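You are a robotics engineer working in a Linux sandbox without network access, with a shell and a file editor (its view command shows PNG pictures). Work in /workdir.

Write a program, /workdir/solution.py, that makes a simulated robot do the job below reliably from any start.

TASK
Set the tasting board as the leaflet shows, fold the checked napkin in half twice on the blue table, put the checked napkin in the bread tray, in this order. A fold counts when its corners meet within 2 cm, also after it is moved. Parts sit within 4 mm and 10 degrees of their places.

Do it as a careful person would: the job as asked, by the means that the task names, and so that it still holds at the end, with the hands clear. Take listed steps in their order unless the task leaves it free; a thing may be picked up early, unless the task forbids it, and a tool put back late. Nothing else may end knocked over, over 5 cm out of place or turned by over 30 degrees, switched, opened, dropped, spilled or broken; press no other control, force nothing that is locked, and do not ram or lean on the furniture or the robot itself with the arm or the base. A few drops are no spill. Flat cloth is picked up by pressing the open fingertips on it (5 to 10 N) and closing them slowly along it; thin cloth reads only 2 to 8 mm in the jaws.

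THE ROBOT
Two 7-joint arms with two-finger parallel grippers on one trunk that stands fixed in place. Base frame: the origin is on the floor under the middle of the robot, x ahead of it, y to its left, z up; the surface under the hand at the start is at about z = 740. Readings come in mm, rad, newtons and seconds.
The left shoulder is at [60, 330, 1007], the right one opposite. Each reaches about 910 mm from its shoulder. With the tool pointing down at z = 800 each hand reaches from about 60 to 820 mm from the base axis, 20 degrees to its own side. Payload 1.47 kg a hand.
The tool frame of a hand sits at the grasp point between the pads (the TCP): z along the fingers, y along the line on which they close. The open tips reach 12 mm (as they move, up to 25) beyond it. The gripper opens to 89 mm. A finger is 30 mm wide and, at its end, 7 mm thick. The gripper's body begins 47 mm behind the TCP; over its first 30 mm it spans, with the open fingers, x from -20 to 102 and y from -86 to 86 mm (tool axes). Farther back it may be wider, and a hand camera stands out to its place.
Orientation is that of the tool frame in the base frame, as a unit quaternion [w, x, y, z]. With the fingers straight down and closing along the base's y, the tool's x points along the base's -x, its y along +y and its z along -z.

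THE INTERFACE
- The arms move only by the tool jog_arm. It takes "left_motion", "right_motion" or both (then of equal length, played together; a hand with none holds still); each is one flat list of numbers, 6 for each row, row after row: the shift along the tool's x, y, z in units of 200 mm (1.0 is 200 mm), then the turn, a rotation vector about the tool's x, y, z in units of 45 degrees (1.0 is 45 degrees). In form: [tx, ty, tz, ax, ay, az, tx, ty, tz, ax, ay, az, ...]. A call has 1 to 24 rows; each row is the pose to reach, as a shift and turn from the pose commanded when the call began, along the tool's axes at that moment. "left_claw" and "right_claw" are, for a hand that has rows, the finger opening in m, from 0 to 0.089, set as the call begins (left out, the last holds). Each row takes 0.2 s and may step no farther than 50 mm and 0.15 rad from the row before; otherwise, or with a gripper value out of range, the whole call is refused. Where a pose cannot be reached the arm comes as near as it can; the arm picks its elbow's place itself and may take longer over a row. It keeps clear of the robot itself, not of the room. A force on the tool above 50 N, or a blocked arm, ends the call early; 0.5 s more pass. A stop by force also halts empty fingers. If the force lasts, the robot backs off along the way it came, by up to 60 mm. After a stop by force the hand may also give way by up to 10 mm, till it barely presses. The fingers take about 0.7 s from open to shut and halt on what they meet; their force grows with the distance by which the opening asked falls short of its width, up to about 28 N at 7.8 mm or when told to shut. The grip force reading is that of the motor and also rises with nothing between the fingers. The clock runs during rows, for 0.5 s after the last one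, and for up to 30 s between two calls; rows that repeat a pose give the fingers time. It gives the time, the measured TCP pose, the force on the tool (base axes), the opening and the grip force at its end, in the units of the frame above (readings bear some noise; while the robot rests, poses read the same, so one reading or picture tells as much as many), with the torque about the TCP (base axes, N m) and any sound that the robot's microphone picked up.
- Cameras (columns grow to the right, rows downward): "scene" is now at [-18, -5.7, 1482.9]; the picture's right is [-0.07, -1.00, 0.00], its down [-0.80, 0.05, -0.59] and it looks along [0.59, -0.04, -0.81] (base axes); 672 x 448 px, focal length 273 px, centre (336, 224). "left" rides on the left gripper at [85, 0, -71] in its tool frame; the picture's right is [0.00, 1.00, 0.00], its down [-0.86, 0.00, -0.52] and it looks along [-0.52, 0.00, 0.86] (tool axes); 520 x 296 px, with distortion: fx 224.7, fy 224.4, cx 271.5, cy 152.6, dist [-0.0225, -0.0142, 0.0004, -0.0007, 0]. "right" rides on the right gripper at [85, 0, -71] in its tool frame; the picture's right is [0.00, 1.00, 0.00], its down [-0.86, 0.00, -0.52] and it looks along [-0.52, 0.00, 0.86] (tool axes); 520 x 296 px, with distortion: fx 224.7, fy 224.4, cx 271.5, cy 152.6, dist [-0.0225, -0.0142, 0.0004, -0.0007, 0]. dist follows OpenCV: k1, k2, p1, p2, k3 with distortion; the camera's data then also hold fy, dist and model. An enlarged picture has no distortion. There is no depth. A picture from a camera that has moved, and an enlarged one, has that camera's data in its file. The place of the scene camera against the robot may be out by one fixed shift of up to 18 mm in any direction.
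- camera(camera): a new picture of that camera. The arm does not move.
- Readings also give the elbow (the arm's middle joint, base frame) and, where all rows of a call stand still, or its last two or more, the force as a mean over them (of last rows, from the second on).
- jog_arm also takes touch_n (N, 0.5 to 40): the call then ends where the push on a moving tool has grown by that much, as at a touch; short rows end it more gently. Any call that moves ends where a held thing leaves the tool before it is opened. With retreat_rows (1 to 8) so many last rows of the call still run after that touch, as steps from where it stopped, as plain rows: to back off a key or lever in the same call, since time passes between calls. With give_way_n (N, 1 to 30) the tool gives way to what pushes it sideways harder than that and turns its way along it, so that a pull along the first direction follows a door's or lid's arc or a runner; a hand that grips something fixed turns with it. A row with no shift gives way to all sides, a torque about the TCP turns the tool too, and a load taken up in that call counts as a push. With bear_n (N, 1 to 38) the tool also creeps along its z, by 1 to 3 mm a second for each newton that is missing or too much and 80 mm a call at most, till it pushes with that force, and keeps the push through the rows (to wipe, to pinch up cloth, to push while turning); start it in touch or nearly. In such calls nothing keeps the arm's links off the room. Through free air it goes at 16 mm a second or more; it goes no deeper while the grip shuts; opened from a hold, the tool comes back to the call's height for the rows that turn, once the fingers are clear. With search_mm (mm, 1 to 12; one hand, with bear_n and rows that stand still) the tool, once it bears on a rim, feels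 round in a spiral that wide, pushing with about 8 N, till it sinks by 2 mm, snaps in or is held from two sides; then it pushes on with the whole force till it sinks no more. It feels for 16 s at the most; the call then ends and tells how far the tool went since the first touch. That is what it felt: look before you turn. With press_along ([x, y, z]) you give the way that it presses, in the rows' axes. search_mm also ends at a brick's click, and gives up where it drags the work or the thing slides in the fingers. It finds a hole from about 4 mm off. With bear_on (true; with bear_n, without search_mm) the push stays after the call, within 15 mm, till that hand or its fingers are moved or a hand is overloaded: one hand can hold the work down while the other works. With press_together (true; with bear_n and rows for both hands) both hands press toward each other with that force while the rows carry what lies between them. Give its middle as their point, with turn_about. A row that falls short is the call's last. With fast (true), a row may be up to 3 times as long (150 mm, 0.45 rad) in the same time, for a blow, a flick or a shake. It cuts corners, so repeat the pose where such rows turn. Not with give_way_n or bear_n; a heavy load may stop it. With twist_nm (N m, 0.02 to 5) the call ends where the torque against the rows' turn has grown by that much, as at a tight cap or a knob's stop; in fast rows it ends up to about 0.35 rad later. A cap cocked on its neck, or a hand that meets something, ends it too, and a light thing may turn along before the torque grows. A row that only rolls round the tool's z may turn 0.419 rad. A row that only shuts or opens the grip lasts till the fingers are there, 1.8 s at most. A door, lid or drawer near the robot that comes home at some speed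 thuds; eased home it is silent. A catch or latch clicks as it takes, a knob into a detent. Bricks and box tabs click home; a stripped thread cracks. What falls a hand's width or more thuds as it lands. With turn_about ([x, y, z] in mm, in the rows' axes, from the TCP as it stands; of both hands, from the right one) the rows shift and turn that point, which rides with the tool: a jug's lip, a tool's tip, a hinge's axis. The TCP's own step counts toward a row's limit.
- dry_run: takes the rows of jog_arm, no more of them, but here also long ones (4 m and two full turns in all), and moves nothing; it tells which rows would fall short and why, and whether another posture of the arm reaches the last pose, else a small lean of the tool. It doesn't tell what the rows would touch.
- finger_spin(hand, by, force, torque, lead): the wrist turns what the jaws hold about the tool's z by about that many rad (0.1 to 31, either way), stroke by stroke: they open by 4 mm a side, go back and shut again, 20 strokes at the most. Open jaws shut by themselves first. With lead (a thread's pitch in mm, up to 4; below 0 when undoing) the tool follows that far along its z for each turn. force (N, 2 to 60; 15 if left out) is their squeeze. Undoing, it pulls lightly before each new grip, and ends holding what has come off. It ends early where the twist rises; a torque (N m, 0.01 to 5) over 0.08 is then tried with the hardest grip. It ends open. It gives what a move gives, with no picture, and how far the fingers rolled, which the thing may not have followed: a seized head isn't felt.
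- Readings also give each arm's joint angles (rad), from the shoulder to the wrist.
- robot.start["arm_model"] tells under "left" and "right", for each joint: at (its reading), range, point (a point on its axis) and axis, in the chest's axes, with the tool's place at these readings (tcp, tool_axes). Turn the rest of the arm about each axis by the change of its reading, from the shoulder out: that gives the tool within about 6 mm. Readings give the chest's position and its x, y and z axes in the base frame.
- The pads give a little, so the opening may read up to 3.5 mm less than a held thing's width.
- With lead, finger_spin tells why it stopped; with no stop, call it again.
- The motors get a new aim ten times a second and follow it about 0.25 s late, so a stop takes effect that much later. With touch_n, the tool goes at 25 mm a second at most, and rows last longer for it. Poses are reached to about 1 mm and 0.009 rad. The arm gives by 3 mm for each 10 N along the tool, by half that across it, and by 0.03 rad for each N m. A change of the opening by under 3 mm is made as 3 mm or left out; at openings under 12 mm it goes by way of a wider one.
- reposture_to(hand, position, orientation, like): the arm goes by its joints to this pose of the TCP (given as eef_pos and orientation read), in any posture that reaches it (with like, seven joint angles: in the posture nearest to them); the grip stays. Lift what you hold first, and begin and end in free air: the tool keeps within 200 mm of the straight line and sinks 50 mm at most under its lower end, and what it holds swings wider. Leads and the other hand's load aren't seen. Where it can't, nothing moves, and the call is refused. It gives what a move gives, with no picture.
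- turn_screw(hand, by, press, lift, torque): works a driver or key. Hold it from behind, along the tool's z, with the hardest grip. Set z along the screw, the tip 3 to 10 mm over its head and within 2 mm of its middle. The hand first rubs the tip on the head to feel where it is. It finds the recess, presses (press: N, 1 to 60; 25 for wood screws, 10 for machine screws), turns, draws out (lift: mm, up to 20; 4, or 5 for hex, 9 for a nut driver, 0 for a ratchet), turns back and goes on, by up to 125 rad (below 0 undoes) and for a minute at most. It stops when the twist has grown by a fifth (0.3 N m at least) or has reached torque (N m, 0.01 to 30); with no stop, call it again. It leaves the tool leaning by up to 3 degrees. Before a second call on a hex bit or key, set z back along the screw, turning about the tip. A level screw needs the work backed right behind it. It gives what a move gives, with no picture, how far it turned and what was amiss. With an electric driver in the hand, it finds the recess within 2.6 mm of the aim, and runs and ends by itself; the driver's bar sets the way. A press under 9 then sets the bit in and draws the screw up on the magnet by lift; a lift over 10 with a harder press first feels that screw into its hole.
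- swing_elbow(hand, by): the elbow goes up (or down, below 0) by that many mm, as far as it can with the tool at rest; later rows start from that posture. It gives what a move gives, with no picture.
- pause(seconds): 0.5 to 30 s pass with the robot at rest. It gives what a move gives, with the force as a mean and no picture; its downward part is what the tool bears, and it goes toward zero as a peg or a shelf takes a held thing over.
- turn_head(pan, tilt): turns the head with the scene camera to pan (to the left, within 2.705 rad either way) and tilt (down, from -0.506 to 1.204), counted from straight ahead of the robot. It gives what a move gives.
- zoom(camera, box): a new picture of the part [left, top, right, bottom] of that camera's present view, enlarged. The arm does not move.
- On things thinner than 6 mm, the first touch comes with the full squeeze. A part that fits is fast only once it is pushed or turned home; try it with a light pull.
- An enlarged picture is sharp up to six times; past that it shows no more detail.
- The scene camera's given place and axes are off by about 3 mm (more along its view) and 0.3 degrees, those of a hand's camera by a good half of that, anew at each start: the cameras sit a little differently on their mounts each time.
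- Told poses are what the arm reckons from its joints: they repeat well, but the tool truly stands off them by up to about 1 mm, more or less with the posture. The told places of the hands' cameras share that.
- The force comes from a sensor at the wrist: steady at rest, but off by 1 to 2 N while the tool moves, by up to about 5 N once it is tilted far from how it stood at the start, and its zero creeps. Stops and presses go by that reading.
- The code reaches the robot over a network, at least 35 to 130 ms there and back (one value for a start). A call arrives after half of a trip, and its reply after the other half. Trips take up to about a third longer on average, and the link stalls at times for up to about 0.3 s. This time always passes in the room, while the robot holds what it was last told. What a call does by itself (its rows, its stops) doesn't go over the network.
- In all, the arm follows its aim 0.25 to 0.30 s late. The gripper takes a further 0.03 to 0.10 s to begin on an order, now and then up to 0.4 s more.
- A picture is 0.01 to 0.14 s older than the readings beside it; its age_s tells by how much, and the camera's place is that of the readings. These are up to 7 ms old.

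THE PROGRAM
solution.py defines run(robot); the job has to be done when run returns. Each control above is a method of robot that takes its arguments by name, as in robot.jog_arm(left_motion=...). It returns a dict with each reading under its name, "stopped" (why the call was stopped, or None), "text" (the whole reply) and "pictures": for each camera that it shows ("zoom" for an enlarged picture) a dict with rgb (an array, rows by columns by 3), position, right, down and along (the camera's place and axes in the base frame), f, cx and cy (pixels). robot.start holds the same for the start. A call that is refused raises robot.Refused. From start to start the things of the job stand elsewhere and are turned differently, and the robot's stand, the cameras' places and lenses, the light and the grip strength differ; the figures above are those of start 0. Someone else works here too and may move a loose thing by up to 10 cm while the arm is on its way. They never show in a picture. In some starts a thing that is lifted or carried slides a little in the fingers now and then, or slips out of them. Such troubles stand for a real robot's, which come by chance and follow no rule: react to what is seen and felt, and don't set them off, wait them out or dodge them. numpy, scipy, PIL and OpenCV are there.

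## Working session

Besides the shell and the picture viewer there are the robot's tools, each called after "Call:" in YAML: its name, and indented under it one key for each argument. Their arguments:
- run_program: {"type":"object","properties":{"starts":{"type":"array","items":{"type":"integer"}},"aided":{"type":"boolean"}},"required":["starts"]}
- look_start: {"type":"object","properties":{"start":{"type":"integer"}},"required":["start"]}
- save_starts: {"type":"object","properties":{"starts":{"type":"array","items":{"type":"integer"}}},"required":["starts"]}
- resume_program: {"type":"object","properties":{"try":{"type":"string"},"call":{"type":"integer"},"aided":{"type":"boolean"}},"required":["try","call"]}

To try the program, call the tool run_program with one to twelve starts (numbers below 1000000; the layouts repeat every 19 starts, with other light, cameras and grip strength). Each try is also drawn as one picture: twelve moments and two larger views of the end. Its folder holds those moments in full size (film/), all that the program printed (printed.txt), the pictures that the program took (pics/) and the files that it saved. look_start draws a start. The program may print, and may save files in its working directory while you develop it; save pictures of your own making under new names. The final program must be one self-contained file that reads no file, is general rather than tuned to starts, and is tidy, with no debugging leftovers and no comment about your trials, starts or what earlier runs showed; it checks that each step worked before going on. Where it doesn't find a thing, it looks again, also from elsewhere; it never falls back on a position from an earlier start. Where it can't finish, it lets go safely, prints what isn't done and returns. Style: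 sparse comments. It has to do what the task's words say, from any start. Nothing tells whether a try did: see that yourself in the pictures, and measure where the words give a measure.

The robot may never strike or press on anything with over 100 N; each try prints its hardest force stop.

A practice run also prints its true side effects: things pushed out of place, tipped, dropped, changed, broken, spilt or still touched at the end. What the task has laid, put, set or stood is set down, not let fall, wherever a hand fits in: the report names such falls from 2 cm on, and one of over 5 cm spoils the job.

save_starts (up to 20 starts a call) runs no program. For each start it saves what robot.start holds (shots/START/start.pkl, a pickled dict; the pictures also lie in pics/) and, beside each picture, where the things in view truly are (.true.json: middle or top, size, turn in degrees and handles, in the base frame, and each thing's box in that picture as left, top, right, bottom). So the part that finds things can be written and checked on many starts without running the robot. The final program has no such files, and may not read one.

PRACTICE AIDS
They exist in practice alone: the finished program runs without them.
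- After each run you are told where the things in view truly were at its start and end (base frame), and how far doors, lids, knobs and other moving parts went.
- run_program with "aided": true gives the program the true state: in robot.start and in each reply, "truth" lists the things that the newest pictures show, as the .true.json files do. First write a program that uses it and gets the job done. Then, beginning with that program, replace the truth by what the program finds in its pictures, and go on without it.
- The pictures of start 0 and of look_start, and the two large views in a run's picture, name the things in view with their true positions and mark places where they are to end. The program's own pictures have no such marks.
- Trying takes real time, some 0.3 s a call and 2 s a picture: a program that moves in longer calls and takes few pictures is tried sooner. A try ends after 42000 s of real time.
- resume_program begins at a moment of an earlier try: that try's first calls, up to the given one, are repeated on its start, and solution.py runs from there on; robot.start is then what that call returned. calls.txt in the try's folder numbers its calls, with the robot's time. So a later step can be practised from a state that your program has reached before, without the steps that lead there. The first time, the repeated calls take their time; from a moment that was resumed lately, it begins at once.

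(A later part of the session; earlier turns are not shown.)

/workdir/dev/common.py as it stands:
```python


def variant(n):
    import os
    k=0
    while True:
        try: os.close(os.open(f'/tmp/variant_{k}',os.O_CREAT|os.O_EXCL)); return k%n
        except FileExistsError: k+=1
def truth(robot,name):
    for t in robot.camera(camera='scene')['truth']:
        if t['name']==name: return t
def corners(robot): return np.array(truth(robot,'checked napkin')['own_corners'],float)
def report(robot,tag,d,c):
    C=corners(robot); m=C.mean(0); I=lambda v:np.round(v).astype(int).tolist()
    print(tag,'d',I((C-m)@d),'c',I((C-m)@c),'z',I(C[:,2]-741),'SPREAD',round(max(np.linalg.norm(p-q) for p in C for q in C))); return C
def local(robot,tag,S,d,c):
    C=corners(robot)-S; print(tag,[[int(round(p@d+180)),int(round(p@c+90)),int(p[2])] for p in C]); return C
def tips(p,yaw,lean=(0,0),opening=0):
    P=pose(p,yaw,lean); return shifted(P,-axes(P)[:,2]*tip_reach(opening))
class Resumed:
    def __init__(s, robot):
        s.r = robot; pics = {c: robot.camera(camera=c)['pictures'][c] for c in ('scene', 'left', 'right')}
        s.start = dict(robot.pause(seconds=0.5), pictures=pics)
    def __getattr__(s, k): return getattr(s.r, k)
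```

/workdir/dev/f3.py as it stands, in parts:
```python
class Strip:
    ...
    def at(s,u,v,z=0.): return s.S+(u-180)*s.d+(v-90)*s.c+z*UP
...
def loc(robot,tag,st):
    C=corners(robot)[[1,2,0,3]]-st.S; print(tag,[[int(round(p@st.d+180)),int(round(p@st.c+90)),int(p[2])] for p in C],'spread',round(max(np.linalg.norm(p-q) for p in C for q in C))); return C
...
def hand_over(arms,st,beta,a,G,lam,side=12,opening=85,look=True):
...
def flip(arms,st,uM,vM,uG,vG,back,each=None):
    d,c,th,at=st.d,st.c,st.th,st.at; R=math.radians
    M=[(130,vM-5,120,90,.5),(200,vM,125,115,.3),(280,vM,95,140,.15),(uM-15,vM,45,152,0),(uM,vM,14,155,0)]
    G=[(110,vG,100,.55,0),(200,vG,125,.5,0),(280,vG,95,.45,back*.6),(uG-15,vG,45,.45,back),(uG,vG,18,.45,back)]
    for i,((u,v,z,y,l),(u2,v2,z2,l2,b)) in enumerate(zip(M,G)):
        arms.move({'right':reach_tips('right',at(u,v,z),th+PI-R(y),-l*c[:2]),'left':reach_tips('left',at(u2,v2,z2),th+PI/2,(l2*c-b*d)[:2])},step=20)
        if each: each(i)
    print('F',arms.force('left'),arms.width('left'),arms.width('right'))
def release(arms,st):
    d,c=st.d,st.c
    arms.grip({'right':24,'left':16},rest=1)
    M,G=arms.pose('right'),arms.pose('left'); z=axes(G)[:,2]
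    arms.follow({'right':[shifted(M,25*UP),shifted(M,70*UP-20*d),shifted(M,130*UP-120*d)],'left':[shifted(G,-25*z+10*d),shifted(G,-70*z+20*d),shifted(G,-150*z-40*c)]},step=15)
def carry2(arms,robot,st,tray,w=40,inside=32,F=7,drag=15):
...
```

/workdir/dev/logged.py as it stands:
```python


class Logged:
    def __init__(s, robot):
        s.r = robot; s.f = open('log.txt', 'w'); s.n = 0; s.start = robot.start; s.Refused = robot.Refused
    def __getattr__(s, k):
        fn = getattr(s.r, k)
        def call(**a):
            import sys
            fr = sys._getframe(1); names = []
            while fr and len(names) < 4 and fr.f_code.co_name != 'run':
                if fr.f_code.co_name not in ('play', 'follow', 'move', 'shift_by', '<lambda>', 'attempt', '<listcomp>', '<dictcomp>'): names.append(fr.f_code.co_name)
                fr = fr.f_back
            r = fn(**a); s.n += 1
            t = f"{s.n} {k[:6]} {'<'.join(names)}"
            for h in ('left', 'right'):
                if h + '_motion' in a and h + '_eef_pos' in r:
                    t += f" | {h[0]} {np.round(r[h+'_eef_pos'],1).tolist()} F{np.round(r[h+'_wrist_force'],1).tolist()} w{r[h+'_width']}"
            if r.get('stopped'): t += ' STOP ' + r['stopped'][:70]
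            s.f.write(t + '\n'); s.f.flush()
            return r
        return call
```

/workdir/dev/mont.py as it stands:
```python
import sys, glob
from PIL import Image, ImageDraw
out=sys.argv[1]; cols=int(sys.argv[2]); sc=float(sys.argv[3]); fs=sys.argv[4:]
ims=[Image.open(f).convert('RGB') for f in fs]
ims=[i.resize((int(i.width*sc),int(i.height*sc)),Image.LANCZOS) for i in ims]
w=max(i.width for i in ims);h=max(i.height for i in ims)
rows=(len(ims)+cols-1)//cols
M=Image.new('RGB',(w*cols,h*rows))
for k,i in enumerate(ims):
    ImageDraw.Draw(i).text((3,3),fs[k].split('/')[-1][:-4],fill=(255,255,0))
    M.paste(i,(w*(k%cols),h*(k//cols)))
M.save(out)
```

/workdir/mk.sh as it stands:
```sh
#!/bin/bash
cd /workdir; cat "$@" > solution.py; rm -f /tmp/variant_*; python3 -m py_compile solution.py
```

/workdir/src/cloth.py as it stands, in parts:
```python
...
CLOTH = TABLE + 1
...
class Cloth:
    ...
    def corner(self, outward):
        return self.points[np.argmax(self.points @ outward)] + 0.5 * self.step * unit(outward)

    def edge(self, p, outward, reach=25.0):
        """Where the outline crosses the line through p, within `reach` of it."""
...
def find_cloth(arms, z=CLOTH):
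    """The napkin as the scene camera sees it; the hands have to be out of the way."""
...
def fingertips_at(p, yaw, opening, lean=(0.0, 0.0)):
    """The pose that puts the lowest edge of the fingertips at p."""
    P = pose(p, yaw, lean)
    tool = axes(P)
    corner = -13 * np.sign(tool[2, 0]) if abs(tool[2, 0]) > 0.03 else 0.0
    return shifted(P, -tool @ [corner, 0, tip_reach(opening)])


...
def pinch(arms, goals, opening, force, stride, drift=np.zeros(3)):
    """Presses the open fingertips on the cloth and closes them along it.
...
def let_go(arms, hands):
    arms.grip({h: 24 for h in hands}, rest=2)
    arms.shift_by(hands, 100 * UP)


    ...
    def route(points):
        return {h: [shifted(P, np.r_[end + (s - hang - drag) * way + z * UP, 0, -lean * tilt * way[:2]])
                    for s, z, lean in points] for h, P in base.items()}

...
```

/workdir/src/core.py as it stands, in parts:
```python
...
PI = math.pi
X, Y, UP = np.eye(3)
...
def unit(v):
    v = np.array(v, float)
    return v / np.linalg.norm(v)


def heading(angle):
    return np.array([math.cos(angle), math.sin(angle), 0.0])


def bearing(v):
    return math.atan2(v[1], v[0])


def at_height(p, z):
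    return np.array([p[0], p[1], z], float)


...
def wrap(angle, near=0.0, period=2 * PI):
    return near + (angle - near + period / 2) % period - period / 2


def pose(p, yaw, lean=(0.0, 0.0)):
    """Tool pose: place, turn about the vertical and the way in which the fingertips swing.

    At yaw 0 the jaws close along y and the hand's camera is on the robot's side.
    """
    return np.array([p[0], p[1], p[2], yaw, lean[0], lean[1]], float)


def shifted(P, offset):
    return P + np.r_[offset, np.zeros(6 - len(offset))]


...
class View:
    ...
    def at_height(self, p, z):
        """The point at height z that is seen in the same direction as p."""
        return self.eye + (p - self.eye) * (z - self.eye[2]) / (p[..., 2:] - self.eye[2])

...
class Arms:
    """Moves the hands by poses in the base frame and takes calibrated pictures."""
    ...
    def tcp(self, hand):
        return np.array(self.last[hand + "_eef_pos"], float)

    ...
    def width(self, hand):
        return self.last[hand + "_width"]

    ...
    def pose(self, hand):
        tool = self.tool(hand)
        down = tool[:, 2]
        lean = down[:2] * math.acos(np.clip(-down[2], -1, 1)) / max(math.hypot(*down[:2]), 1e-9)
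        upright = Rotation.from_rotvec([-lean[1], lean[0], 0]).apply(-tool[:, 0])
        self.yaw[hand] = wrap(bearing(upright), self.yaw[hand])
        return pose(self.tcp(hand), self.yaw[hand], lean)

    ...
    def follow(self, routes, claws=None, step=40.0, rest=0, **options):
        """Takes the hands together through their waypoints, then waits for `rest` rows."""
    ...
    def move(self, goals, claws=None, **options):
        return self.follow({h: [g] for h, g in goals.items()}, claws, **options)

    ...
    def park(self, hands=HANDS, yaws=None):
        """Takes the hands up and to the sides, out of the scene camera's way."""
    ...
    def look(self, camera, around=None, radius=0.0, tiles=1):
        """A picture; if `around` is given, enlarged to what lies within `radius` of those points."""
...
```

Call:
run_program:
  starts: [2,21,40]
  aided: true

```text
start 2: the program crashed; ended at 103 s after 70 calls; force stops 0; side effects: bread napkin is still touched; picture: runs/070_start2/film.png
truly, at the start (base frame, mm): beer tasting board middle [658.0, -468.0, 751.0], turned -83.0 degrees; tasting glass middle [503.0, -350.0, 784.0], turned -160.0 degrees; wheat beer card middle [370.0, -458.0, 770.0], turned -90.0 degrees; tasting glass middle [437.0, -478.0, 784.0], turned 7.0 degrees; pale beer card middle [370.0, -326.0, 770.0], turned -90.0 degrees; tasting glass middle [297.0, -544.0, 784.0], turned 68.0 degrees; amber beer card middle [370.0, -524.0, 770.0], turned -90.0 degrees; tasting glass middle [490.0, -584.0, 784.0], turned -143.0 degrees; hoppy beer card middle [370.0, -392.0, 770.0], turned -90.0 degrees; checked napkin middle [557.0, -44.0, 740.0], its own corners [[376.0, 147.0, 741.0], [369.0, -215.0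, 741.0], [729.0, -229.0, 741.0], [735.0, 134.0, 742.0]], 100% lying open; blue table top [645.0, -80.0, 740.0], turned -90.0 degrees; bread tray top [636.0, 301.0, 745.0], turned -116.0 degrees
truly, at the end (base frame, mm): beer tasting board middle [658.0, -468.0, 751.0], turned -83.0 degrees; tasting glass middle [503.0, -350.0, 784.0], turned -160.0 degrees; wheat beer card middle [370.0, -458.0, 770.0], turned -90.0 degrees; tasting glass middle [437.0, -478.0, 784.0], turned 7.0 degrees; pale beer card middle [370.0, -326.0, 770.0], turned -90.0 degrees; tasting glass middle [297.0, -544.0, 784.0], turned 68.0 degrees; amber beer card middle [370.0, -524.0, 770.0], turned -90.0 degrees; tasting glass middle [490.0, -584.0, 784.0], turned -143.0 degrees; hoppy beer card middle [370.0, -392.0, 770.0], turned -90.0 degrees; checked napkin middle [740.0, 230.0, 878.0], its own corners [[751.0, 303.0, 771.0], [745.0, 302.0, 820.0], [749.0, 312.0, 839.0], [751.0, 288.0, 772.0]], 8% lying open; blue table top [645.0, -80.0, 740.0], turned -90.0 degrees; bread tray top [636.0, 301.0, 745.0], turned -116.0 degrees; bread tray middle [636.0, 301.0, 755.0], turned -116.0 degrees
{'back': 0.5, 'w': 40, 'i': 32}
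w 2.2 2.2 half 163
strip [[11, -5, 1], [-1, 2, 0], [373, -3, 1], [362, 5, 0]] spread 374
G [ 348. -139.  780.]
w2 1.4
grip [[12, 12, 4], [0, 14, 7], [370, -3, 1], [359, 4, 0]] spread 370
1 [[178, 109, 4], [201, 0, 110], [359, -10, 1], [350, -1, 0]] spread 217
4 [[201, 129, 6], [328, 0, 2], [360, -10, 1], [350, -1, 0]] spread 212
F [-0.1  0.   0.3] 1.4 2.2
free [[201, 129, 6], [328, -1, 2], [360, -10, 1], [350, -1, 0]] spread 212
calls 51
w3 2.9
pinched [[210, 124, 11], [326, -5, 2], [362, -9, 1], [353, -1, 0]] spread 203
Traceback (most recent call last):
  File "solution.py", line 736, in run
    carry2(arms,robot,st,tray,V['w'],V['i'])
    ~~~~~~^^^^^^^^^^^^^^^^^^^^^^^^^^^^^^^^^^
  File "solution.py", line 724, in carry2
    arms.follow({'left':[P(-25,hang+60),P(-15,hang+25),P(0,hang-2),P(.3*hang,.72*hang),P(.6*hang,.42*hang),P(.85*hang,.2*hang),P(hang+.3*drag,14),P(hang+drag,10)]},step=20)
    ~~~~~~~~~~~^^^^^^^^^^^^^^^^^^^^^^^^^^^^^^^^^^^^^^^^^^^^^^^^^^^^^^^^^^^^^^^^^^^^^^^^^^^^^^^^^^^^^^^^^^^^^^^^^^^^^^^^^^^^^^^^^^^^^^^^^^^^^^^^^^^^^^^^^^^^^^^^^^^^^^^^^^^^^
  File "solution.py", line 285, in follow
    return self.play({h: p + p[-1:] * rest for h, p in paths.items()}, claws, **options)
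           ~~~~~~~~~^^^^^^^^^^^^^^^^^^^^^^^^^^^^^^^^^^^^^^^^^^^^^^^^^^^^^^^^^^^^^^^^^^^^
  File "solution.py", line 267, in play
    raise Failed(f"the {h} arm does not reach {goal[:3].round()}")
<run_path>.Failed: the left arm does not reach [663. 288. 856.]

start 21: the program ran to its end; ended at 116 s after 77 calls; force stops 0; side effects: none; picture: runs/070_start21/film.png
truly, at the start (base frame, mm): beer tasting board middle [658.0, -468.0, 751.0], turned -83.0 degrees; tasting glass middle [503.0, -350.0, 784.0], turned -160.0 degrees; wheat beer card middle [370.0, -458.0, 770.0], turned -90.0 degrees; tasting glass middle [437.0, -478.0, 784.0], turned 7.0 degrees; pale beer card middle [370.0, -326.0, 770.0], turned -90.0 degrees; tasting glass middle [297.0, -544.0, 784.0], turned 68.0 degrees; amber beer card middle [370.0, -524.0, 770.0], turned -90.0 degrees; tasting glass middle [490.0, -584.0, 784.0], turned -143.0 degrees; hoppy beer card middle [370.0, -392.0, 770.0], turned -90.0 degrees; checked napkin middle [557.0, -44.0, 740.0], its own corners [[376.0, 147.0, 741.0], [369.0, -215.0, 741.0], [729.0, -229.0, 741.0], [735.0, 134.0, 742.0]], 100% lying open; blue table top [645.0, -80.0, 740.0], turned -90.0 degrees; bread tray top [636.0, 301.0, 745.0], turned -116.0 degrees
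truly, at the end (base frame, mm): beer tasting board middle [658.0, -468.0, 751.0], turned -83.0 degrees; tasting glass middle [503.0, -350.0, 784.0], turned -160.0 degrees; wheat beer card middle [370.0, -458.0, 770.0], turned -90.0 degrees; tasting glass middle [437.0, -478.0, 784.0], turned 7.0 degrees; pale beer card middle [370.0, -326.0, 770.0], turned -90.0 degrees; tasting glass middle [297.0, -544.0, 784.0], turned 68.0 degrees; amber beer card middle [370.0, -524.0, 770.0], turned -90.0 degrees; tasting glass middle [490.0, -584.0, 784.0], turned -143.0 degrees; hoppy beer card middle [370.0, -392.0, 770.0], turned -90.0 degrees; checked napkin middle [621.0, 296.0, 756.0], its own corners [[747.0, 330.0, 748.0], [556.0, 314.0, 758.0], [705.0, 376.0, 747.0], [743.0, 308.0, 746.0]], 25% lying open; blue table top [645.0, -80.0, 740.0], turned -90.0 degrees; bread tray top [636.0, 301.0, 745.0], turned -116.0 degrees; domed lid middle [530.0, 785.0, 748.0], turned -90.0 degrees
{'back': 0.25, 'w': 46, 'i': 38}
w 2.1 2.1 half 162
strip [[10, -3, 1], [-1, 5, 0], [373, 0, 1], [362, 5, 0]] spread 374
G [ 348. -139.  780.]
w2 1.8
grip [[12, 10, 3], [0, 12, 3], [372, 0, 1], [361, 5, 0]] spread 371
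1 [[184, 113, 2], [202, -4, 108], [362, -8, 1], [352, -1, 0]] spread 215
4 [[199, 122, 2], [328, -3, 3], [362, -8, 1], [352, -1, 0]] spread 208
F [ 0.2  0.1 -0.1] 1.8 2.1
free [[199, 122, 2], [324, -4, 4], [362, -8, 1], [352, -1, 0]] spread 208
calls 51
w3 2.8
pinched [[216, 108, 18], [320, -6, 2], [370, 2, 1], [360, 7, 0]] spread 188
w4 2.8
tray [[192, 113, 13], [299, -8, 2], [357, 15, 3], [363, 37, 1]] spread 192

start 40: the program crashed; ended at 102 s after 69 calls; force stops 0; side effects: bread napkin is still touched; picture: runs/070_start40/film.png
truly, at the start (base frame, mm): beer tasting board middle [658.0, -468.0, 751.0], turned -83.0 degrees; tasting glass middle [503.0, -350.0, 784.0], turned -160.0 degrees; wheat beer card middle [370.0, -458.0, 770.0], turned -90.0 degrees; tasting glass middle [437.0, -478.0, 784.0], turned 7.0 degrees; pale beer card middle [370.0, -326.0, 770.0], turned -90.0 degrees; tasting glass middle [297.0, -544.0, 784.0], turned 68.0 degrees; amber beer card middle [370.0, -524.0, 770.0], turned -90.0 degrees; tasting glass middle [490.0, -584.0, 784.0], turned -143.0 degrees; hoppy beer card middle [370.0, -392.0, 770.0], turned -90.0 degrees; checked napkin middle [557.0, -44.0, 740.0], its own corners [[376.0, 147.0, 741.0], [369.0, -215.0, 741.0], [729.0, -229.0, 741.0], [735.0, 134.0, 742.0]], 100% lying open; blue table top [645.0, -80.0, 740.0], turned -90.0 degrees; bread tray top [636.0, 301.0, 745.0], turned -116.0 degrees
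truly, at the end (base frame, mm): beer tasting board middle [658.0, -468.0, 751.0], turned -83.0 degrees; tasting glass middle [503.0, -350.0, 784.0], turned -160.0 degrees; wheat beer card middle [370.0, -458.0, 770.0], turned -90.0 degrees; tasting glass middle [437.0, -478.0, 784.0], turned 7.0 degrees; pale beer card middle [370.0, -326.0, 770.0], turned -90.0 degrees; tasting glass middle [297.0, -544.0, 784.0], turned 68.0 degrees; amber beer card middle [370.0, -524.0, 770.0], turned -90.0 degrees; tasting glass middle [490.0, -584.0, 784.0], turned -143.0 degrees; hoppy beer card middle [370.0, -392.0, 770.0], turned -90.0 degrees; checked napkin middle [740.0, 230.0, 879.0], its own corners [[764.0, 299.0, 771.0], [754.0, 256.0, 918.0], [778.0, 291.0, 807.0], [754.0, 290.0, 770.0]], 8% lying open; blue table top [645.0, -80.0, 740.0], turned -90.0 degrees; bread tray top [636.0, 301.0, 745.0], turned -116.0 degrees; bread tray middle [636.0, 301.0, 755.0], turned -116.0 degrees
{'back': 0, 'w': 34, 'i': 26}
w 2.4 2.4 half 162
strip [[10, -5, 1], [-2, 2, 0], [373, 0, 1], [362, 5, 0]] spread 375
G [ 348. -139.  780.]
w2 1.5
grip [[13, 8, 3], [0, 11, 4], [372, -1, 1], [361, 4, 0]] spread 372
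1 [[220, 84, 1], [198, -5, 111], [364, -8, 1], [355, -1, 0]] spread 199
4 [[216, 71, 1], [333, -4, 7], [365, -7, 1], [355, -1, 0]] spread 168
F [ 0.  -0.4  0.1] 1.5 2.4
free [[216, 71, 1], [332, -5, 5], [364, -8, 1], [355, -1, 0]] spread 167
calls 51
w3 3.3
pinched [[239, 68, 1], [341, -1, 4], [374, -3, 1], [364, 4, 0]] spread 153
Traceback (most recent call last):
  File "solution.py", line 736, in run
    carry2(arms,robot,st,tray,V['w'],V['i'])
    ~~~~~~^^^^^^^^^^^^^^^^^^^^^^^^^^^^^^^^^^
  File "solution.py", line 724, in carry2
    arms.follow({'left':[P(-25,hang+60),P(-15,hang+25),P(0,hang-2),P(.3*hang,.72*hang),P(.6*hang,.42*hang),P(.85*hang,.2*hang),P(hang+.3*drag,14),P(hang+drag,10)]},step=20)
    ~~~~~~~~~~~^^^^^^^^^^^^^^^^^^^^^^^^^^^^^^^^^^^^^^^^^^^^^^^^^^^^^^^^^^^^^^^^^^^^^^^^^^^^^^^^^^^^^^^^^^^^^^^^^^^^^^^^^^^^^^^^^^^^^^^^^^^^^^^^^^^^^^^^^^^^^^^^^^^^^^^^^^^^^
  File "solution.py", line 285, in follow
    return self.play({h: p + p[-1:] * rest for h, p in paths.items()}, claws, **options)
           ~~~~~~~~~^^^^^^^^^^^^^^^^^^^^^^^^^^^^^^^^^^^^^^^^^^^^^^^^^^^^^^^^^^^^^^^^^^^^
  File "solution.py", line 267, in play
    raise Failed(f"the {h} arm does not reach {goal[:3].round()}")
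<run_path>.Failed: the left arm does not reach [663. 288. 856.]
```

```bash
cd /workdir && for s in 2 21 40; do ls runs/070_start$s/pics/*left.png | tr '\n' ' '; echo; done; python3 dev/mont.py pics/m.png 3 1.1 $(for k in 3 4 5; do for s in 2 21 40; do ls runs/070_start$s/pics/*left.png | sort | sed -n ${k}p; done; done)
```

```text
runs/070_start2/pics/000_left.png runs/070_start2/pics/009_left.png runs/070_start2/pics/034_left.png runs/070_start2/pics/042_left.png runs/070_start2/pics/047_left.png runs/070_start2/pics/053_left.png runs/070_start2/pics/078_left.png 
runs/070_start21/pics/000_left.png runs/070_start21/pics/009_left.png runs/070_start21/pics/035_left.png runs/070_start21/pics/043_left.png runs/070_start21/pics/048_left.png runs/070_start21/pics/053_left.png runs/070_start21/pics/078_left.png 
runs/070_start40/pics/000_left.png runs/070_start40/pics/009_left.png runs/070_start40/pics/034_left.png runs/070_start40/pics/042_left.png runs/070_start40/pics/048_left.png runs/070_start40/pics/053_left.png runs/070_start40/pics/076_left.png 
```

View /workdir/pics/m.png

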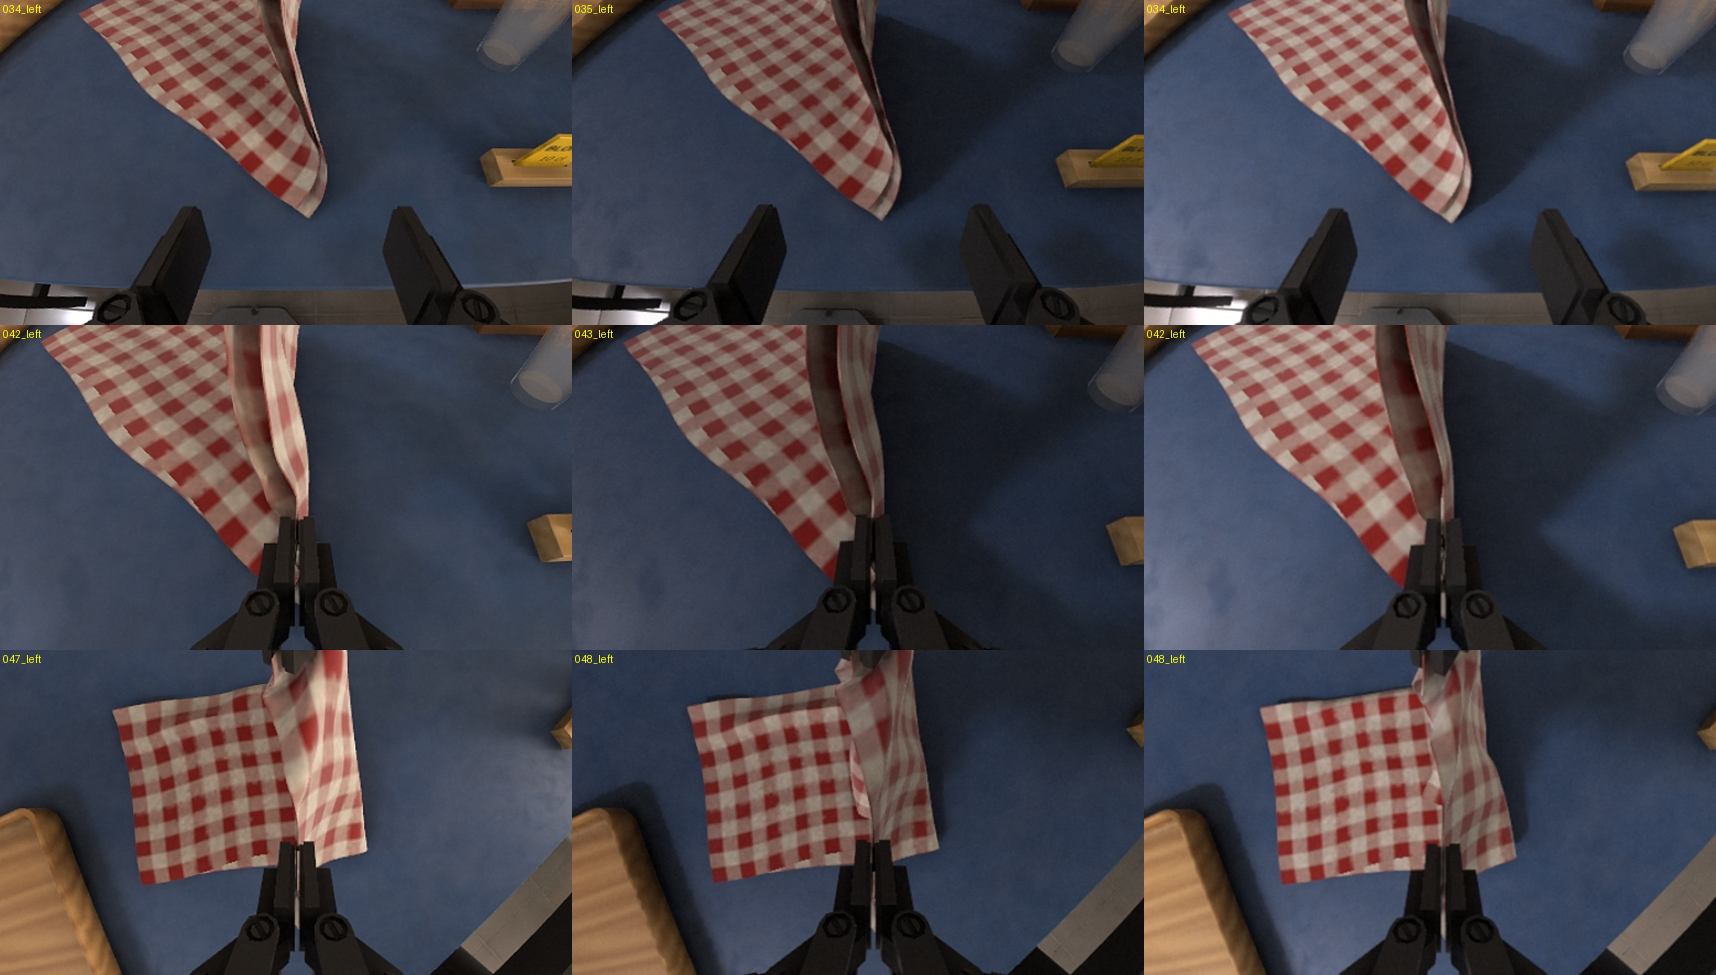

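```bash
cd /workdir && cat > dev/e12.py <<'EOF'
def run(robot):
    robot=Logged(Resumed(robot)); arms=Arms(robot); st=Strip([515.,-70,741],PI/4)
    arms.yaw={'left':PI/4,'right':1.25*PI}
    V=dict(back=.25,w=40,i=32,G=(31,52),side=4); print(V)
    t=truth(robot,'bread tray'); tray=(np.array(t['top'],float),heading(wrap(math.radians(t['yaw']),1.5*PI,PI/2)))
    hand_over(arms,st,PI/4,10,V['G'],1.0,V['side']); loc(robot,'grip',st)
    flip(arms,st,346,152,330,48,V['back'],lambda i:(loc(robot,i,st),arms.look('left')) if i in(1,4) else 0)
    release(arms,st); arms.park(yaws={'left':.75*PI,'right':PI}); loc(robot,'free',st); print('calls',robot.n)
    carry2(arms,robot,st,tray,V['w'],V['i'])
EOF
./mk.sh src/core.py src/cloth.py dev/logged.py dev/common.py dev/f3.py dev/e12.py; sed -n 20,25p runs/070_start2/log.txt | cut -c1-120
```

```text
20 jog_ar fold1 | l [522.4, 155.6, 963.8] F[0.1, -0.1, 0.0] w2.2 | r [305.4, -86.4, 962.4] F[0.4, 0.2, 0.1] w2.2
21 jog_ar fold1 | l [677.7, -3.5, 775.6] F[0.2, -0.3, 0.6] w2.2 | r [448.3, -232.7, 775.0] F[0.3, -0.3, 0.1] w2.2
22 jog_ar grip<let_go<fold1 | l [677.7, -3.2, 775.3] F[0.1, 0.1, 0.2] w24.1
23 jog_ar let_go<fold1 | l [677.4, -3.0, 876.0] F[0.2, 0.3, 0.7] w24.1
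24 camera truth<corners<loc
25 jog_ar hand_over | r [463.5, -126.6, 866.1] F[0.2, -0.9, -0.4] w2.2
```

Call:
resume_program:
  try: "070_start2"
  call: 23
  aided: true

```text
start 2: the program ran to its end; ended at 125 s after 58 calls; force stops 0; side effects: none; picture: runs/071_start2/film.png
truly, at the start (base frame, mm): beer tasting board middle [658.0, -468.0, 751.0], turned -83.0 degrees; tasting glass middle [503.0, -350.0, 784.0], turned -160.0 degrees; wheat beer card middle [370.0, -458.0, 770.0], turned -90.0 degrees; tasting glass middle [437.0, -478.0, 784.0], turned 7.0 degrees; pale beer card middle [370.0, -326.0, 770.0], turned -90.0 degrees; tasting glass middle [297.0, -544.0, 784.0], turned 68.0 degrees; amber beer card middle [370.0, -524.0, 770.0], turned -90.0 degrees; tasting glass middle [490.0, -584.0, 784.0], turned -143.0 degrees; hoppy beer card middle [370.0, -392.0, 770.0], turned -90.0 degrees; checked napkin middle [557.0, -44.0, 740.0], its own corners [[376.0, 147.0, 741.0], [369.0, -215.0, 741.0], [729.0, -229.0, 741.0], [735.0, 134.0, 742.0]], 100% lying open; blue table top [645.0, -80.0, 740.0], turned -90.0 degrees; bread tray top [636.0, 301.0, 745.0], turned -116.0 degrees
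truly, at the end (base frame, mm): beer tasting board middle [658.0, -468.0, 751.0], turned -83.0 degrees; tasting glass middle [503.0, -350.0, 784.0], turned -160.0 degrees; wheat beer card middle [370.0, -458.0, 770.0], turned -90.0 degrees; tasting glass middle [437.0, -478.0, 784.0], turned 7.0 degrees; pale beer card middle [370.0, -326.0, 770.0], turned -90.0 degrees; tasting glass middle [297.0, -544.0, 784.0], turned 68.0 degrees; amber beer card middle [370.0, -524.0, 770.0], turned -90.0 degrees; tasting glass middle [490.0, -584.0, 784.0], turned -143.0 degrees; hoppy beer card middle [370.0, -392.0, 770.0], turned -90.0 degrees; checked napkin middle [645.0, 294.0, 751.0], its own corners [[613.0, 418.0, 747.0], [598.0, 395.0, 749.0], [589.0, 397.0, 749.0], [596.0, 391.0, 746.0]], 26% lying open; blue table top [645.0, -80.0, 740.0], turned -90.0 degrees; bread tray top [636.0, 301.0, 745.0], turned -116.0 degrees; domed lid middle [530.0, 785.0, 748.0], turned -90.0 degrees; strawberry tiramisu cup middle [530.0, 875.0, 770.0], turned -50.0 degrees
{'back': 0.25, 'w': 40, 'i': 32, 'G': (31, 52), 'side': 4}
G [ 362. -131.  776.]
w2 2.5
grip [[18, 6, 4], [5, 13, 10], [370, -3, 1], [359, 4, 0]] spread 365
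1 [[202, 0, 120], [197, -6, 123], [363, -8, 1], [353, 0, 0]] spread 206
4 [[345, 6, 16], [343, -3, 17], [363, -8, 1], [353, 0, 0]] spread 28
F [ 3.5 -1.8 -0.1] 2.5 2.5
free [[350, 1, 2], [345, -5, 7], [363, -8, 1], [353, 0, 0]] spread 20
calls 28
w3 11.5
pinched [[352, -3, 1], [346, -10, 5], [367, -10, 1], [357, -2, 0]] spread 21
w4 11.5
tray [[338, 15, 4], [336, 6, 4], [365, 18, 2], [333, 15, 1]] spread 32
```

```bash
cd /workdir; ls runs/071_start2/pics/*.png | xargs -n1 basename | tr '\n' ' '; python3 dev/mont.py pics/m.png 3 0.9 $(ls runs/071_start2/pics/*left.png runs/071_start2/pics/*zoom.png | sort | tail -9)
```

```text
031_scene.png 032_left.png 033_right.png 035_scene.png 040_left.png 050_left.png 051_scene.png 054_scene.png 055_left.png 059_scene.png 060_left.png 068_scene.png 069_scene.png 070_zoom.png 074_zoom.png 085_left.png 086_scene.png 088_zoom.png 097_scene.png 098_zoom.png 
```

View /workdir/pics/m.png

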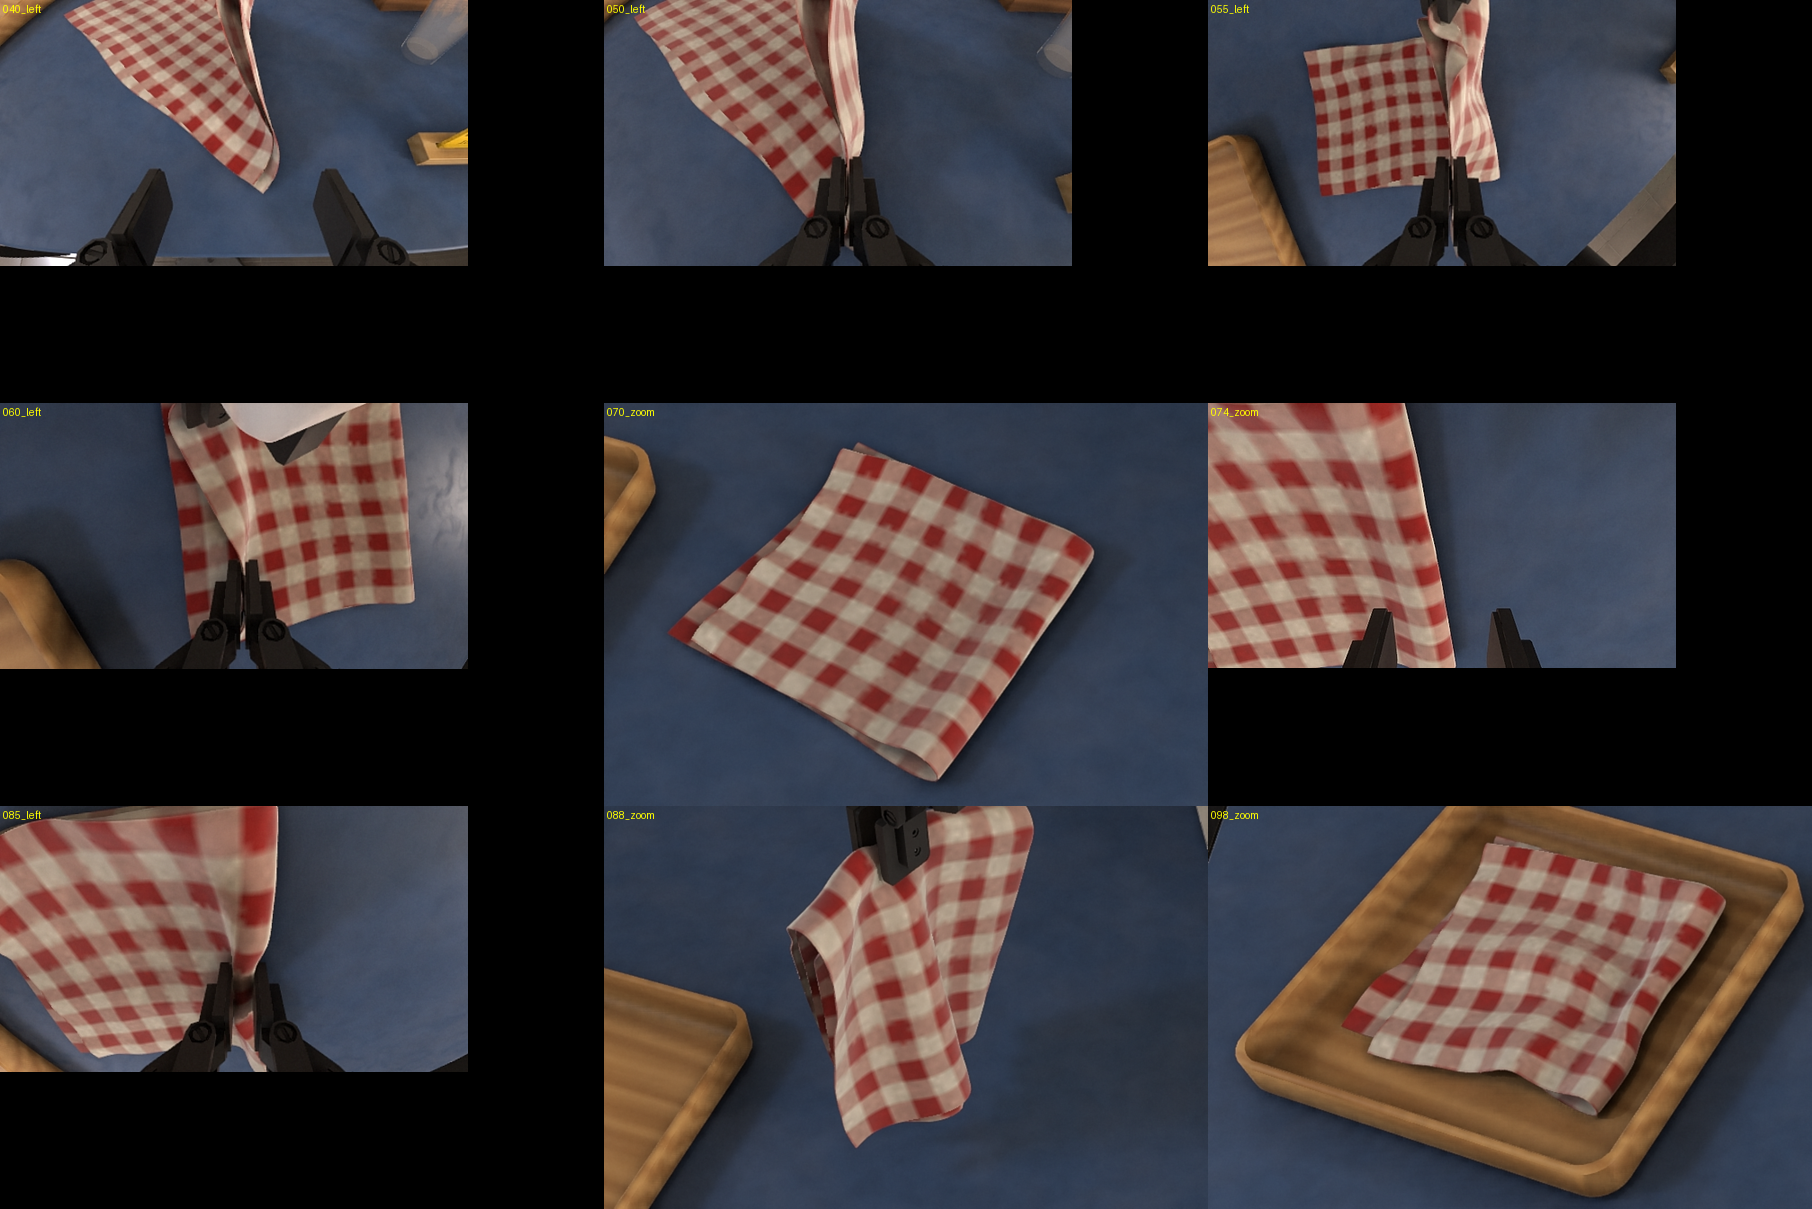

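```bash
cd /workdir; cat > dev/f4.py <<'EOF'


def packet_frame(robot,st):
    C=corners(robot); return C
def rel(robot,tag,d):
    C=corners(robot)[[1,2,0,3]]; m=C.mean(0); c=np.cross(d,UP); I=lambda v:np.round(v).astype(int).tolist()
    print(tag,'u',I((C-m)@d),'v',I((C-m)@c),'z',I(C[:,2]-741),'SPREAD',round(max(np.linalg.norm(p-q) for p in C for q in C)),'at',I(m[:2])); return C
def take(arms,robot,st,p,inward,w,inside,F,lean=0.,stride=12):
    yaw=wrap(bearing(inward)+PI/2,PI)
    goal = fingertips_at(p + (inside-w/2) * inward - 2 * UP, yaw, w, lean*inward[:2])
    arms.move({"left": shifted(goal, 120 * UP)}, {"left": w})
    base = pinch(arms, {"left": goal}, w, F, stride, inward)["left"]; print('w3',arms.width('left')); arms.look('left'); rel(robot,'pinched',st.d)
    return base
def spine_of(arms,st):
    packet = find_cloth(arms, CLOTH + 8); d,c=st.d,st.c
    a,b=[packet.edge(st.at(170,v,8),-d,40) for v in (50,130)]
    O=packet.corner(c-d); F=packet.corner(-c-d)
    inward=np.cross(UP,unit(b-a)); print('spine',math.degrees(bearing(inward)),O.round(),F.round())
    return at_height((O+F)/2-((O+F)/2-a)@inward*inward,744),inward,at_height(O,744),at_height(F,744)
def drag_turn(arms,robot,base,inward,tray,H=45,trail=100,turn=1.0):
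    centre,way=tray; a=wrap(bearing(-inward),1.25*PI); p=at_height(base[:3]+trail*inward,0); goal=at_height(centre+(75-trail)*way,0); aw=wrap(bearing(way),PI/2)
    R=trail/math.tan(turn); route=[shifted(base,28*UP-6*inward)]; pts=[]
    for k in range(200):
        e=goal-p; along=e@way; off=-e@np.cross(UP,way)
        if along<2 and k>30: break
        want=aw-math.atan2(off,max(35,0.35*along)); a+=np.clip(want-a,-5/R,5/R); p=p+5*heading(a); pts.append((p+trail*heading(a),a,along))
    for q,a,along in pts[3::4]+pts[-1:]: route.append(pose(at_height(q,base[2]+np.interp(along,[5,50],[14,H])),a-PI/2))
    print('end',np.round(off),round(math.degrees(a-aw)),len(route))
    return route
def hang_O(arms,robot,base,inward,tray,hang=225,drag=35):
    centre,way=tray; y2=bearing(way)%(2*PI)-PI/2
    arms.follow({'left':[shifted(base,30*UP),shifted(base,120*UP+30*inward),shifted(base,(hang+60)*UP+130*inward)]},step=20); arms.look('scene',base[:3]+130*inward+140*UP,170)
    end=at_height(centre+105*way,base[2]+3)
    P=lambda s,z:pose(end+(s-hang-drag)*way+z*UP,y2)
    arms.follow({'left':[P(-10,hang+60),P(-10,hang+25),P(0,hang-2),P(.3*hang,.72*hang),P(.6*hang,.42*hang),P(.85*hang,.2*hang),P(hang+.3*drag,14),P(hang+drag,10)]},step=20)
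EOF
cat > dev/e12.py <<'EOF'
def run(robot):
    robot=Logged(Resumed(robot)); arms=Arms(robot); st=Strip([515.,-70,741],PI/4)
    arms.yaw={'left':PI/4,'right':1.25*PI}
    V=dict(back=.25,G=(31,52),side=4); print(V)
    t=truth(robot,'bread tray'); tray=(np.array(t['top'],float),heading(wrap(math.radians(t['yaw'])+PI/4,1.75*PI,PI/2)))
    hand_over(arms,st,PI/4,10,V['G'],1.0,V['side'],look=False)
    flip(arms,st,352,151,340,49,V['back'])
    release(arms,st); arms.park(yaws={'left':PI,'right':PI}); loc(robot,'free',st); rel(robot,'free',st.d); print('calls',robot.n)
    p,inward,O,F=spine_of(arms,st); dia=heading(bearing(inward)+PI/4)
    base=take(arms,robot,st,O,dia,48,40,7)
    hang_O(arms,robot,base,dia,tray); print('w4',arms.width('left')); let_go(arms,['left']); arms.park(['left'])
    rel(robot,'tray',heading(bearing(-tray[1])-PI/4)); arms.look('scene',tray[0],150)
EOF
./mk.sh src/core.py src/cloth.py dev/logged.py dev/common.py dev/f3.py dev/f4.py dev/e12.py
```

```text
(no output)
```

Call:
resume_program:
  try: "070_start2"
  call: 23
  aided: true

```text
start 2: the program ran to its end; ended at 125 s after 50 calls; force stops 0; side effects: none; picture: runs/072_start2/film.png
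truly, at the start (base frame, mm): beer tasting board middle [658.0, -468.0, 751.0], turned -83.0 degrees; tasting glass middle [503.0, -350.0, 784.0], turned -160.0 degrees; wheat beer card middle [370.0, -458.0, 770.0], turned -90.0 degrees; tasting glass middle [437.0, -478.0, 784.0], turned 7.0 degrees; pale beer card middle [370.0, -326.0, 770.0], turned -90.0 degrees; tasting glass middle [297.0, -544.0, 784.0], turned 68.0 degrees; amber beer card middle [370.0, -524.0, 770.0], turned -90.0 degrees; tasting glass middle [490.0, -584.0, 784.0], turned -143.0 degrees; hoppy beer card middle [370.0, -392.0, 770.0], turned -90.0 degrees; checked napkin middle [557.0, -44.0, 740.0], its own corners [[376.0, 147.0, 741.0], [369.0, -215.0, 741.0], [729.0, -229.0, 741.0], [735.0, 134.0, 742.0]], 100% lying open; blue table top [645.0, -80.0, 740.0], turned -90.0 degrees; bread tray top [636.0, 301.0, 745.0], turned -116.0 degrees
truly, at the end (base frame, mm): beer tasting board middle [658.0, -468.0, 751.0], turned -83.0 degrees; tasting glass middle [503.0, -350.0, 784.0], turned -160.0 degrees; wheat beer card middle [370.0, -458.0, 770.0], turned -90.0 degrees; tasting glass middle [437.0, -478.0, 784.0], turned 7.0 degrees; pale beer card middle [370.0, -326.0, 770.0], turned -90.0 degrees; tasting glass middle [297.0, -544.0, 784.0], turned 68.0 degrees; amber beer card middle [370.0, -524.0, 770.0], turned -90.0 degrees; tasting glass middle [490.0, -584.0, 784.0], turned -143.0 degrees; hoppy beer card middle [370.0, -392.0, 770.0], turned -90.0 degrees; checked napkin middle [646.0, 274.0, 757.0], its own corners [[608.0, 367.0, 746.0], [690.0, 394.0, 746.0], [619.0, 381.0, 746.0], [575.0, 291.0, 748.0]], 25% lying open; blue table top [645.0, -80.0, 740.0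], turned -90.0 degrees; bread tray top [636.0, 301.0, 745.0], turned -116.0 degrees; domed lid middle [530.0, 785.0, 748.0], turned -90.0 degrees; strawberry tiramisu cup middle [530.0, 875.0, 770.0], turned -50.0 degrees
{'back': 0.25, 'G': (31, 52), 'side': 4}
G [ 362. -131.  776.]
w2 2.5
F [ 1.7 -1.4 -0.1] 2.5 2.2
free [[356, 3, 2], [353, -4, 6], [363, -8, 1], [353, 0, 0]] spread 13
free u [0, -3, 7, -3] v [5, -2, -6, 2] z [2, 6, 1, 0] SPREAD 13 at [574, 120]
calls 22
spine 54.92624550665169 [ 615. -121.  749.] [459. -19. 749.]
w3 3.6
pinched u [0, -3, 7, -4] v [5, -2, -5, 2] z [2, 5, 1, 0] SPREAD 13 at [585, 118]
w4 3.2
tray u [62, 19, 1, -81] v [45, -14, -17, -14] z [5, 5, 5, 7] SPREAD 154 at [623, 358]
```

```bash
cd /workdir; python3 dev/mont.py pics/m.png 2 1.1 $(ls runs/072_start2/pics/*left.png runs/072_start2/pics/*zoom.png | sort | tail -4); sed -n 45,52p runs/072_start2/calls.txt
```

```text
45 79.1 s jog_arm
46 80.8 s reposture_to
47 81.8 s reposture_to
48 82.0 s camera
49 82.1 s camera
50 82.2 s camera
51 82.4 s zoom
52 87.0 s jog_arm
```

View /workdir/pics/m.png

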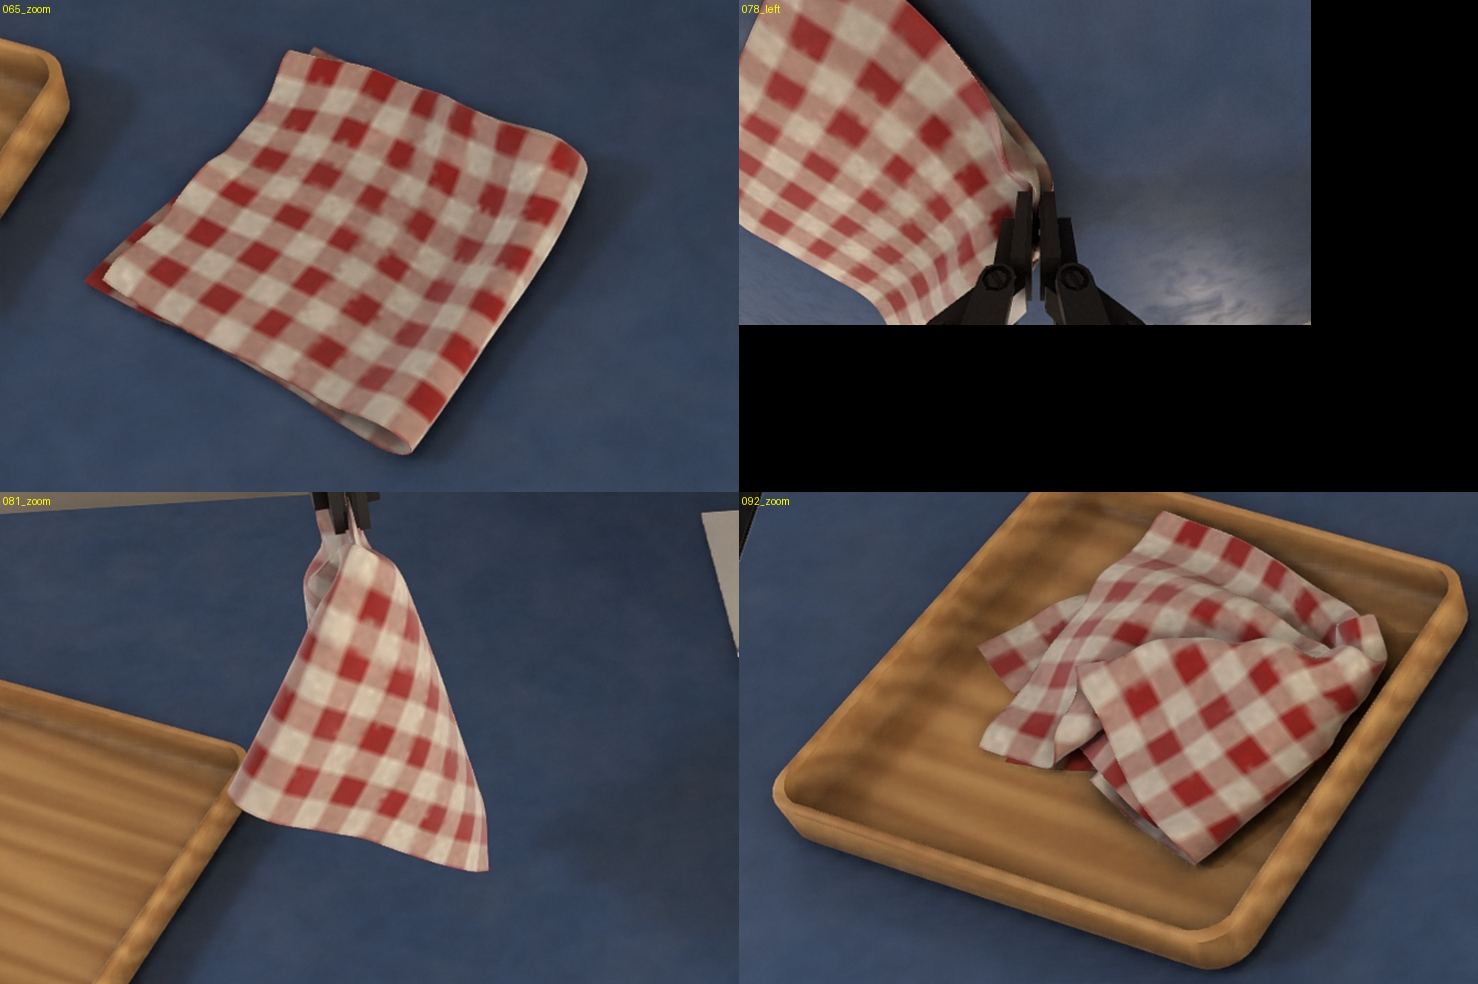

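```bash
cd /workdir && cat > dev/e13.py <<'EOF'
def run(robot):
    robot=Logged(Resumed(robot)); arms=Arms(robot); st=Strip([515.,-70,741],PI/4)
    arms.yaw={'left':PI,'right':PI}
    t=truth(robot,'bread tray'); tray=(np.array(t['top'],float),heading(wrap(math.radians(t['yaw']),PI/2,PI/2)))
    p,inward,O,F=spine_of(arms,st)
    base=take(arms,robot,st,p,inward,32,25,7)
    route=drag_turn(arms,robot,base,inward,tray); print(np.round([[*P[:2],math.degrees(P[3])] for P in route[::3]]).astype(int).tolist())
    n=len(route)//4
    for k in range(4):
        arms.follow({'left':route[k*n:(k+1)*n if k<3 else None]},step=20); rel(robot,k,-heading(arms.yaw['left']+PI/2)); arms.look('scene',arms.tcp('left'),200)
    print('w4',arms.width('left')); let_go(arms,['left']); arms.park(['left'])
    rel(robot,'tray',-tray[1]); arms.look('scene',tray[0],150)
EOF
./mk.sh src/core.py src/cloth.py dev/logged.py dev/common.py dev/f3.py dev/f4.py dev/e13.py
```

```text
(no output)
```

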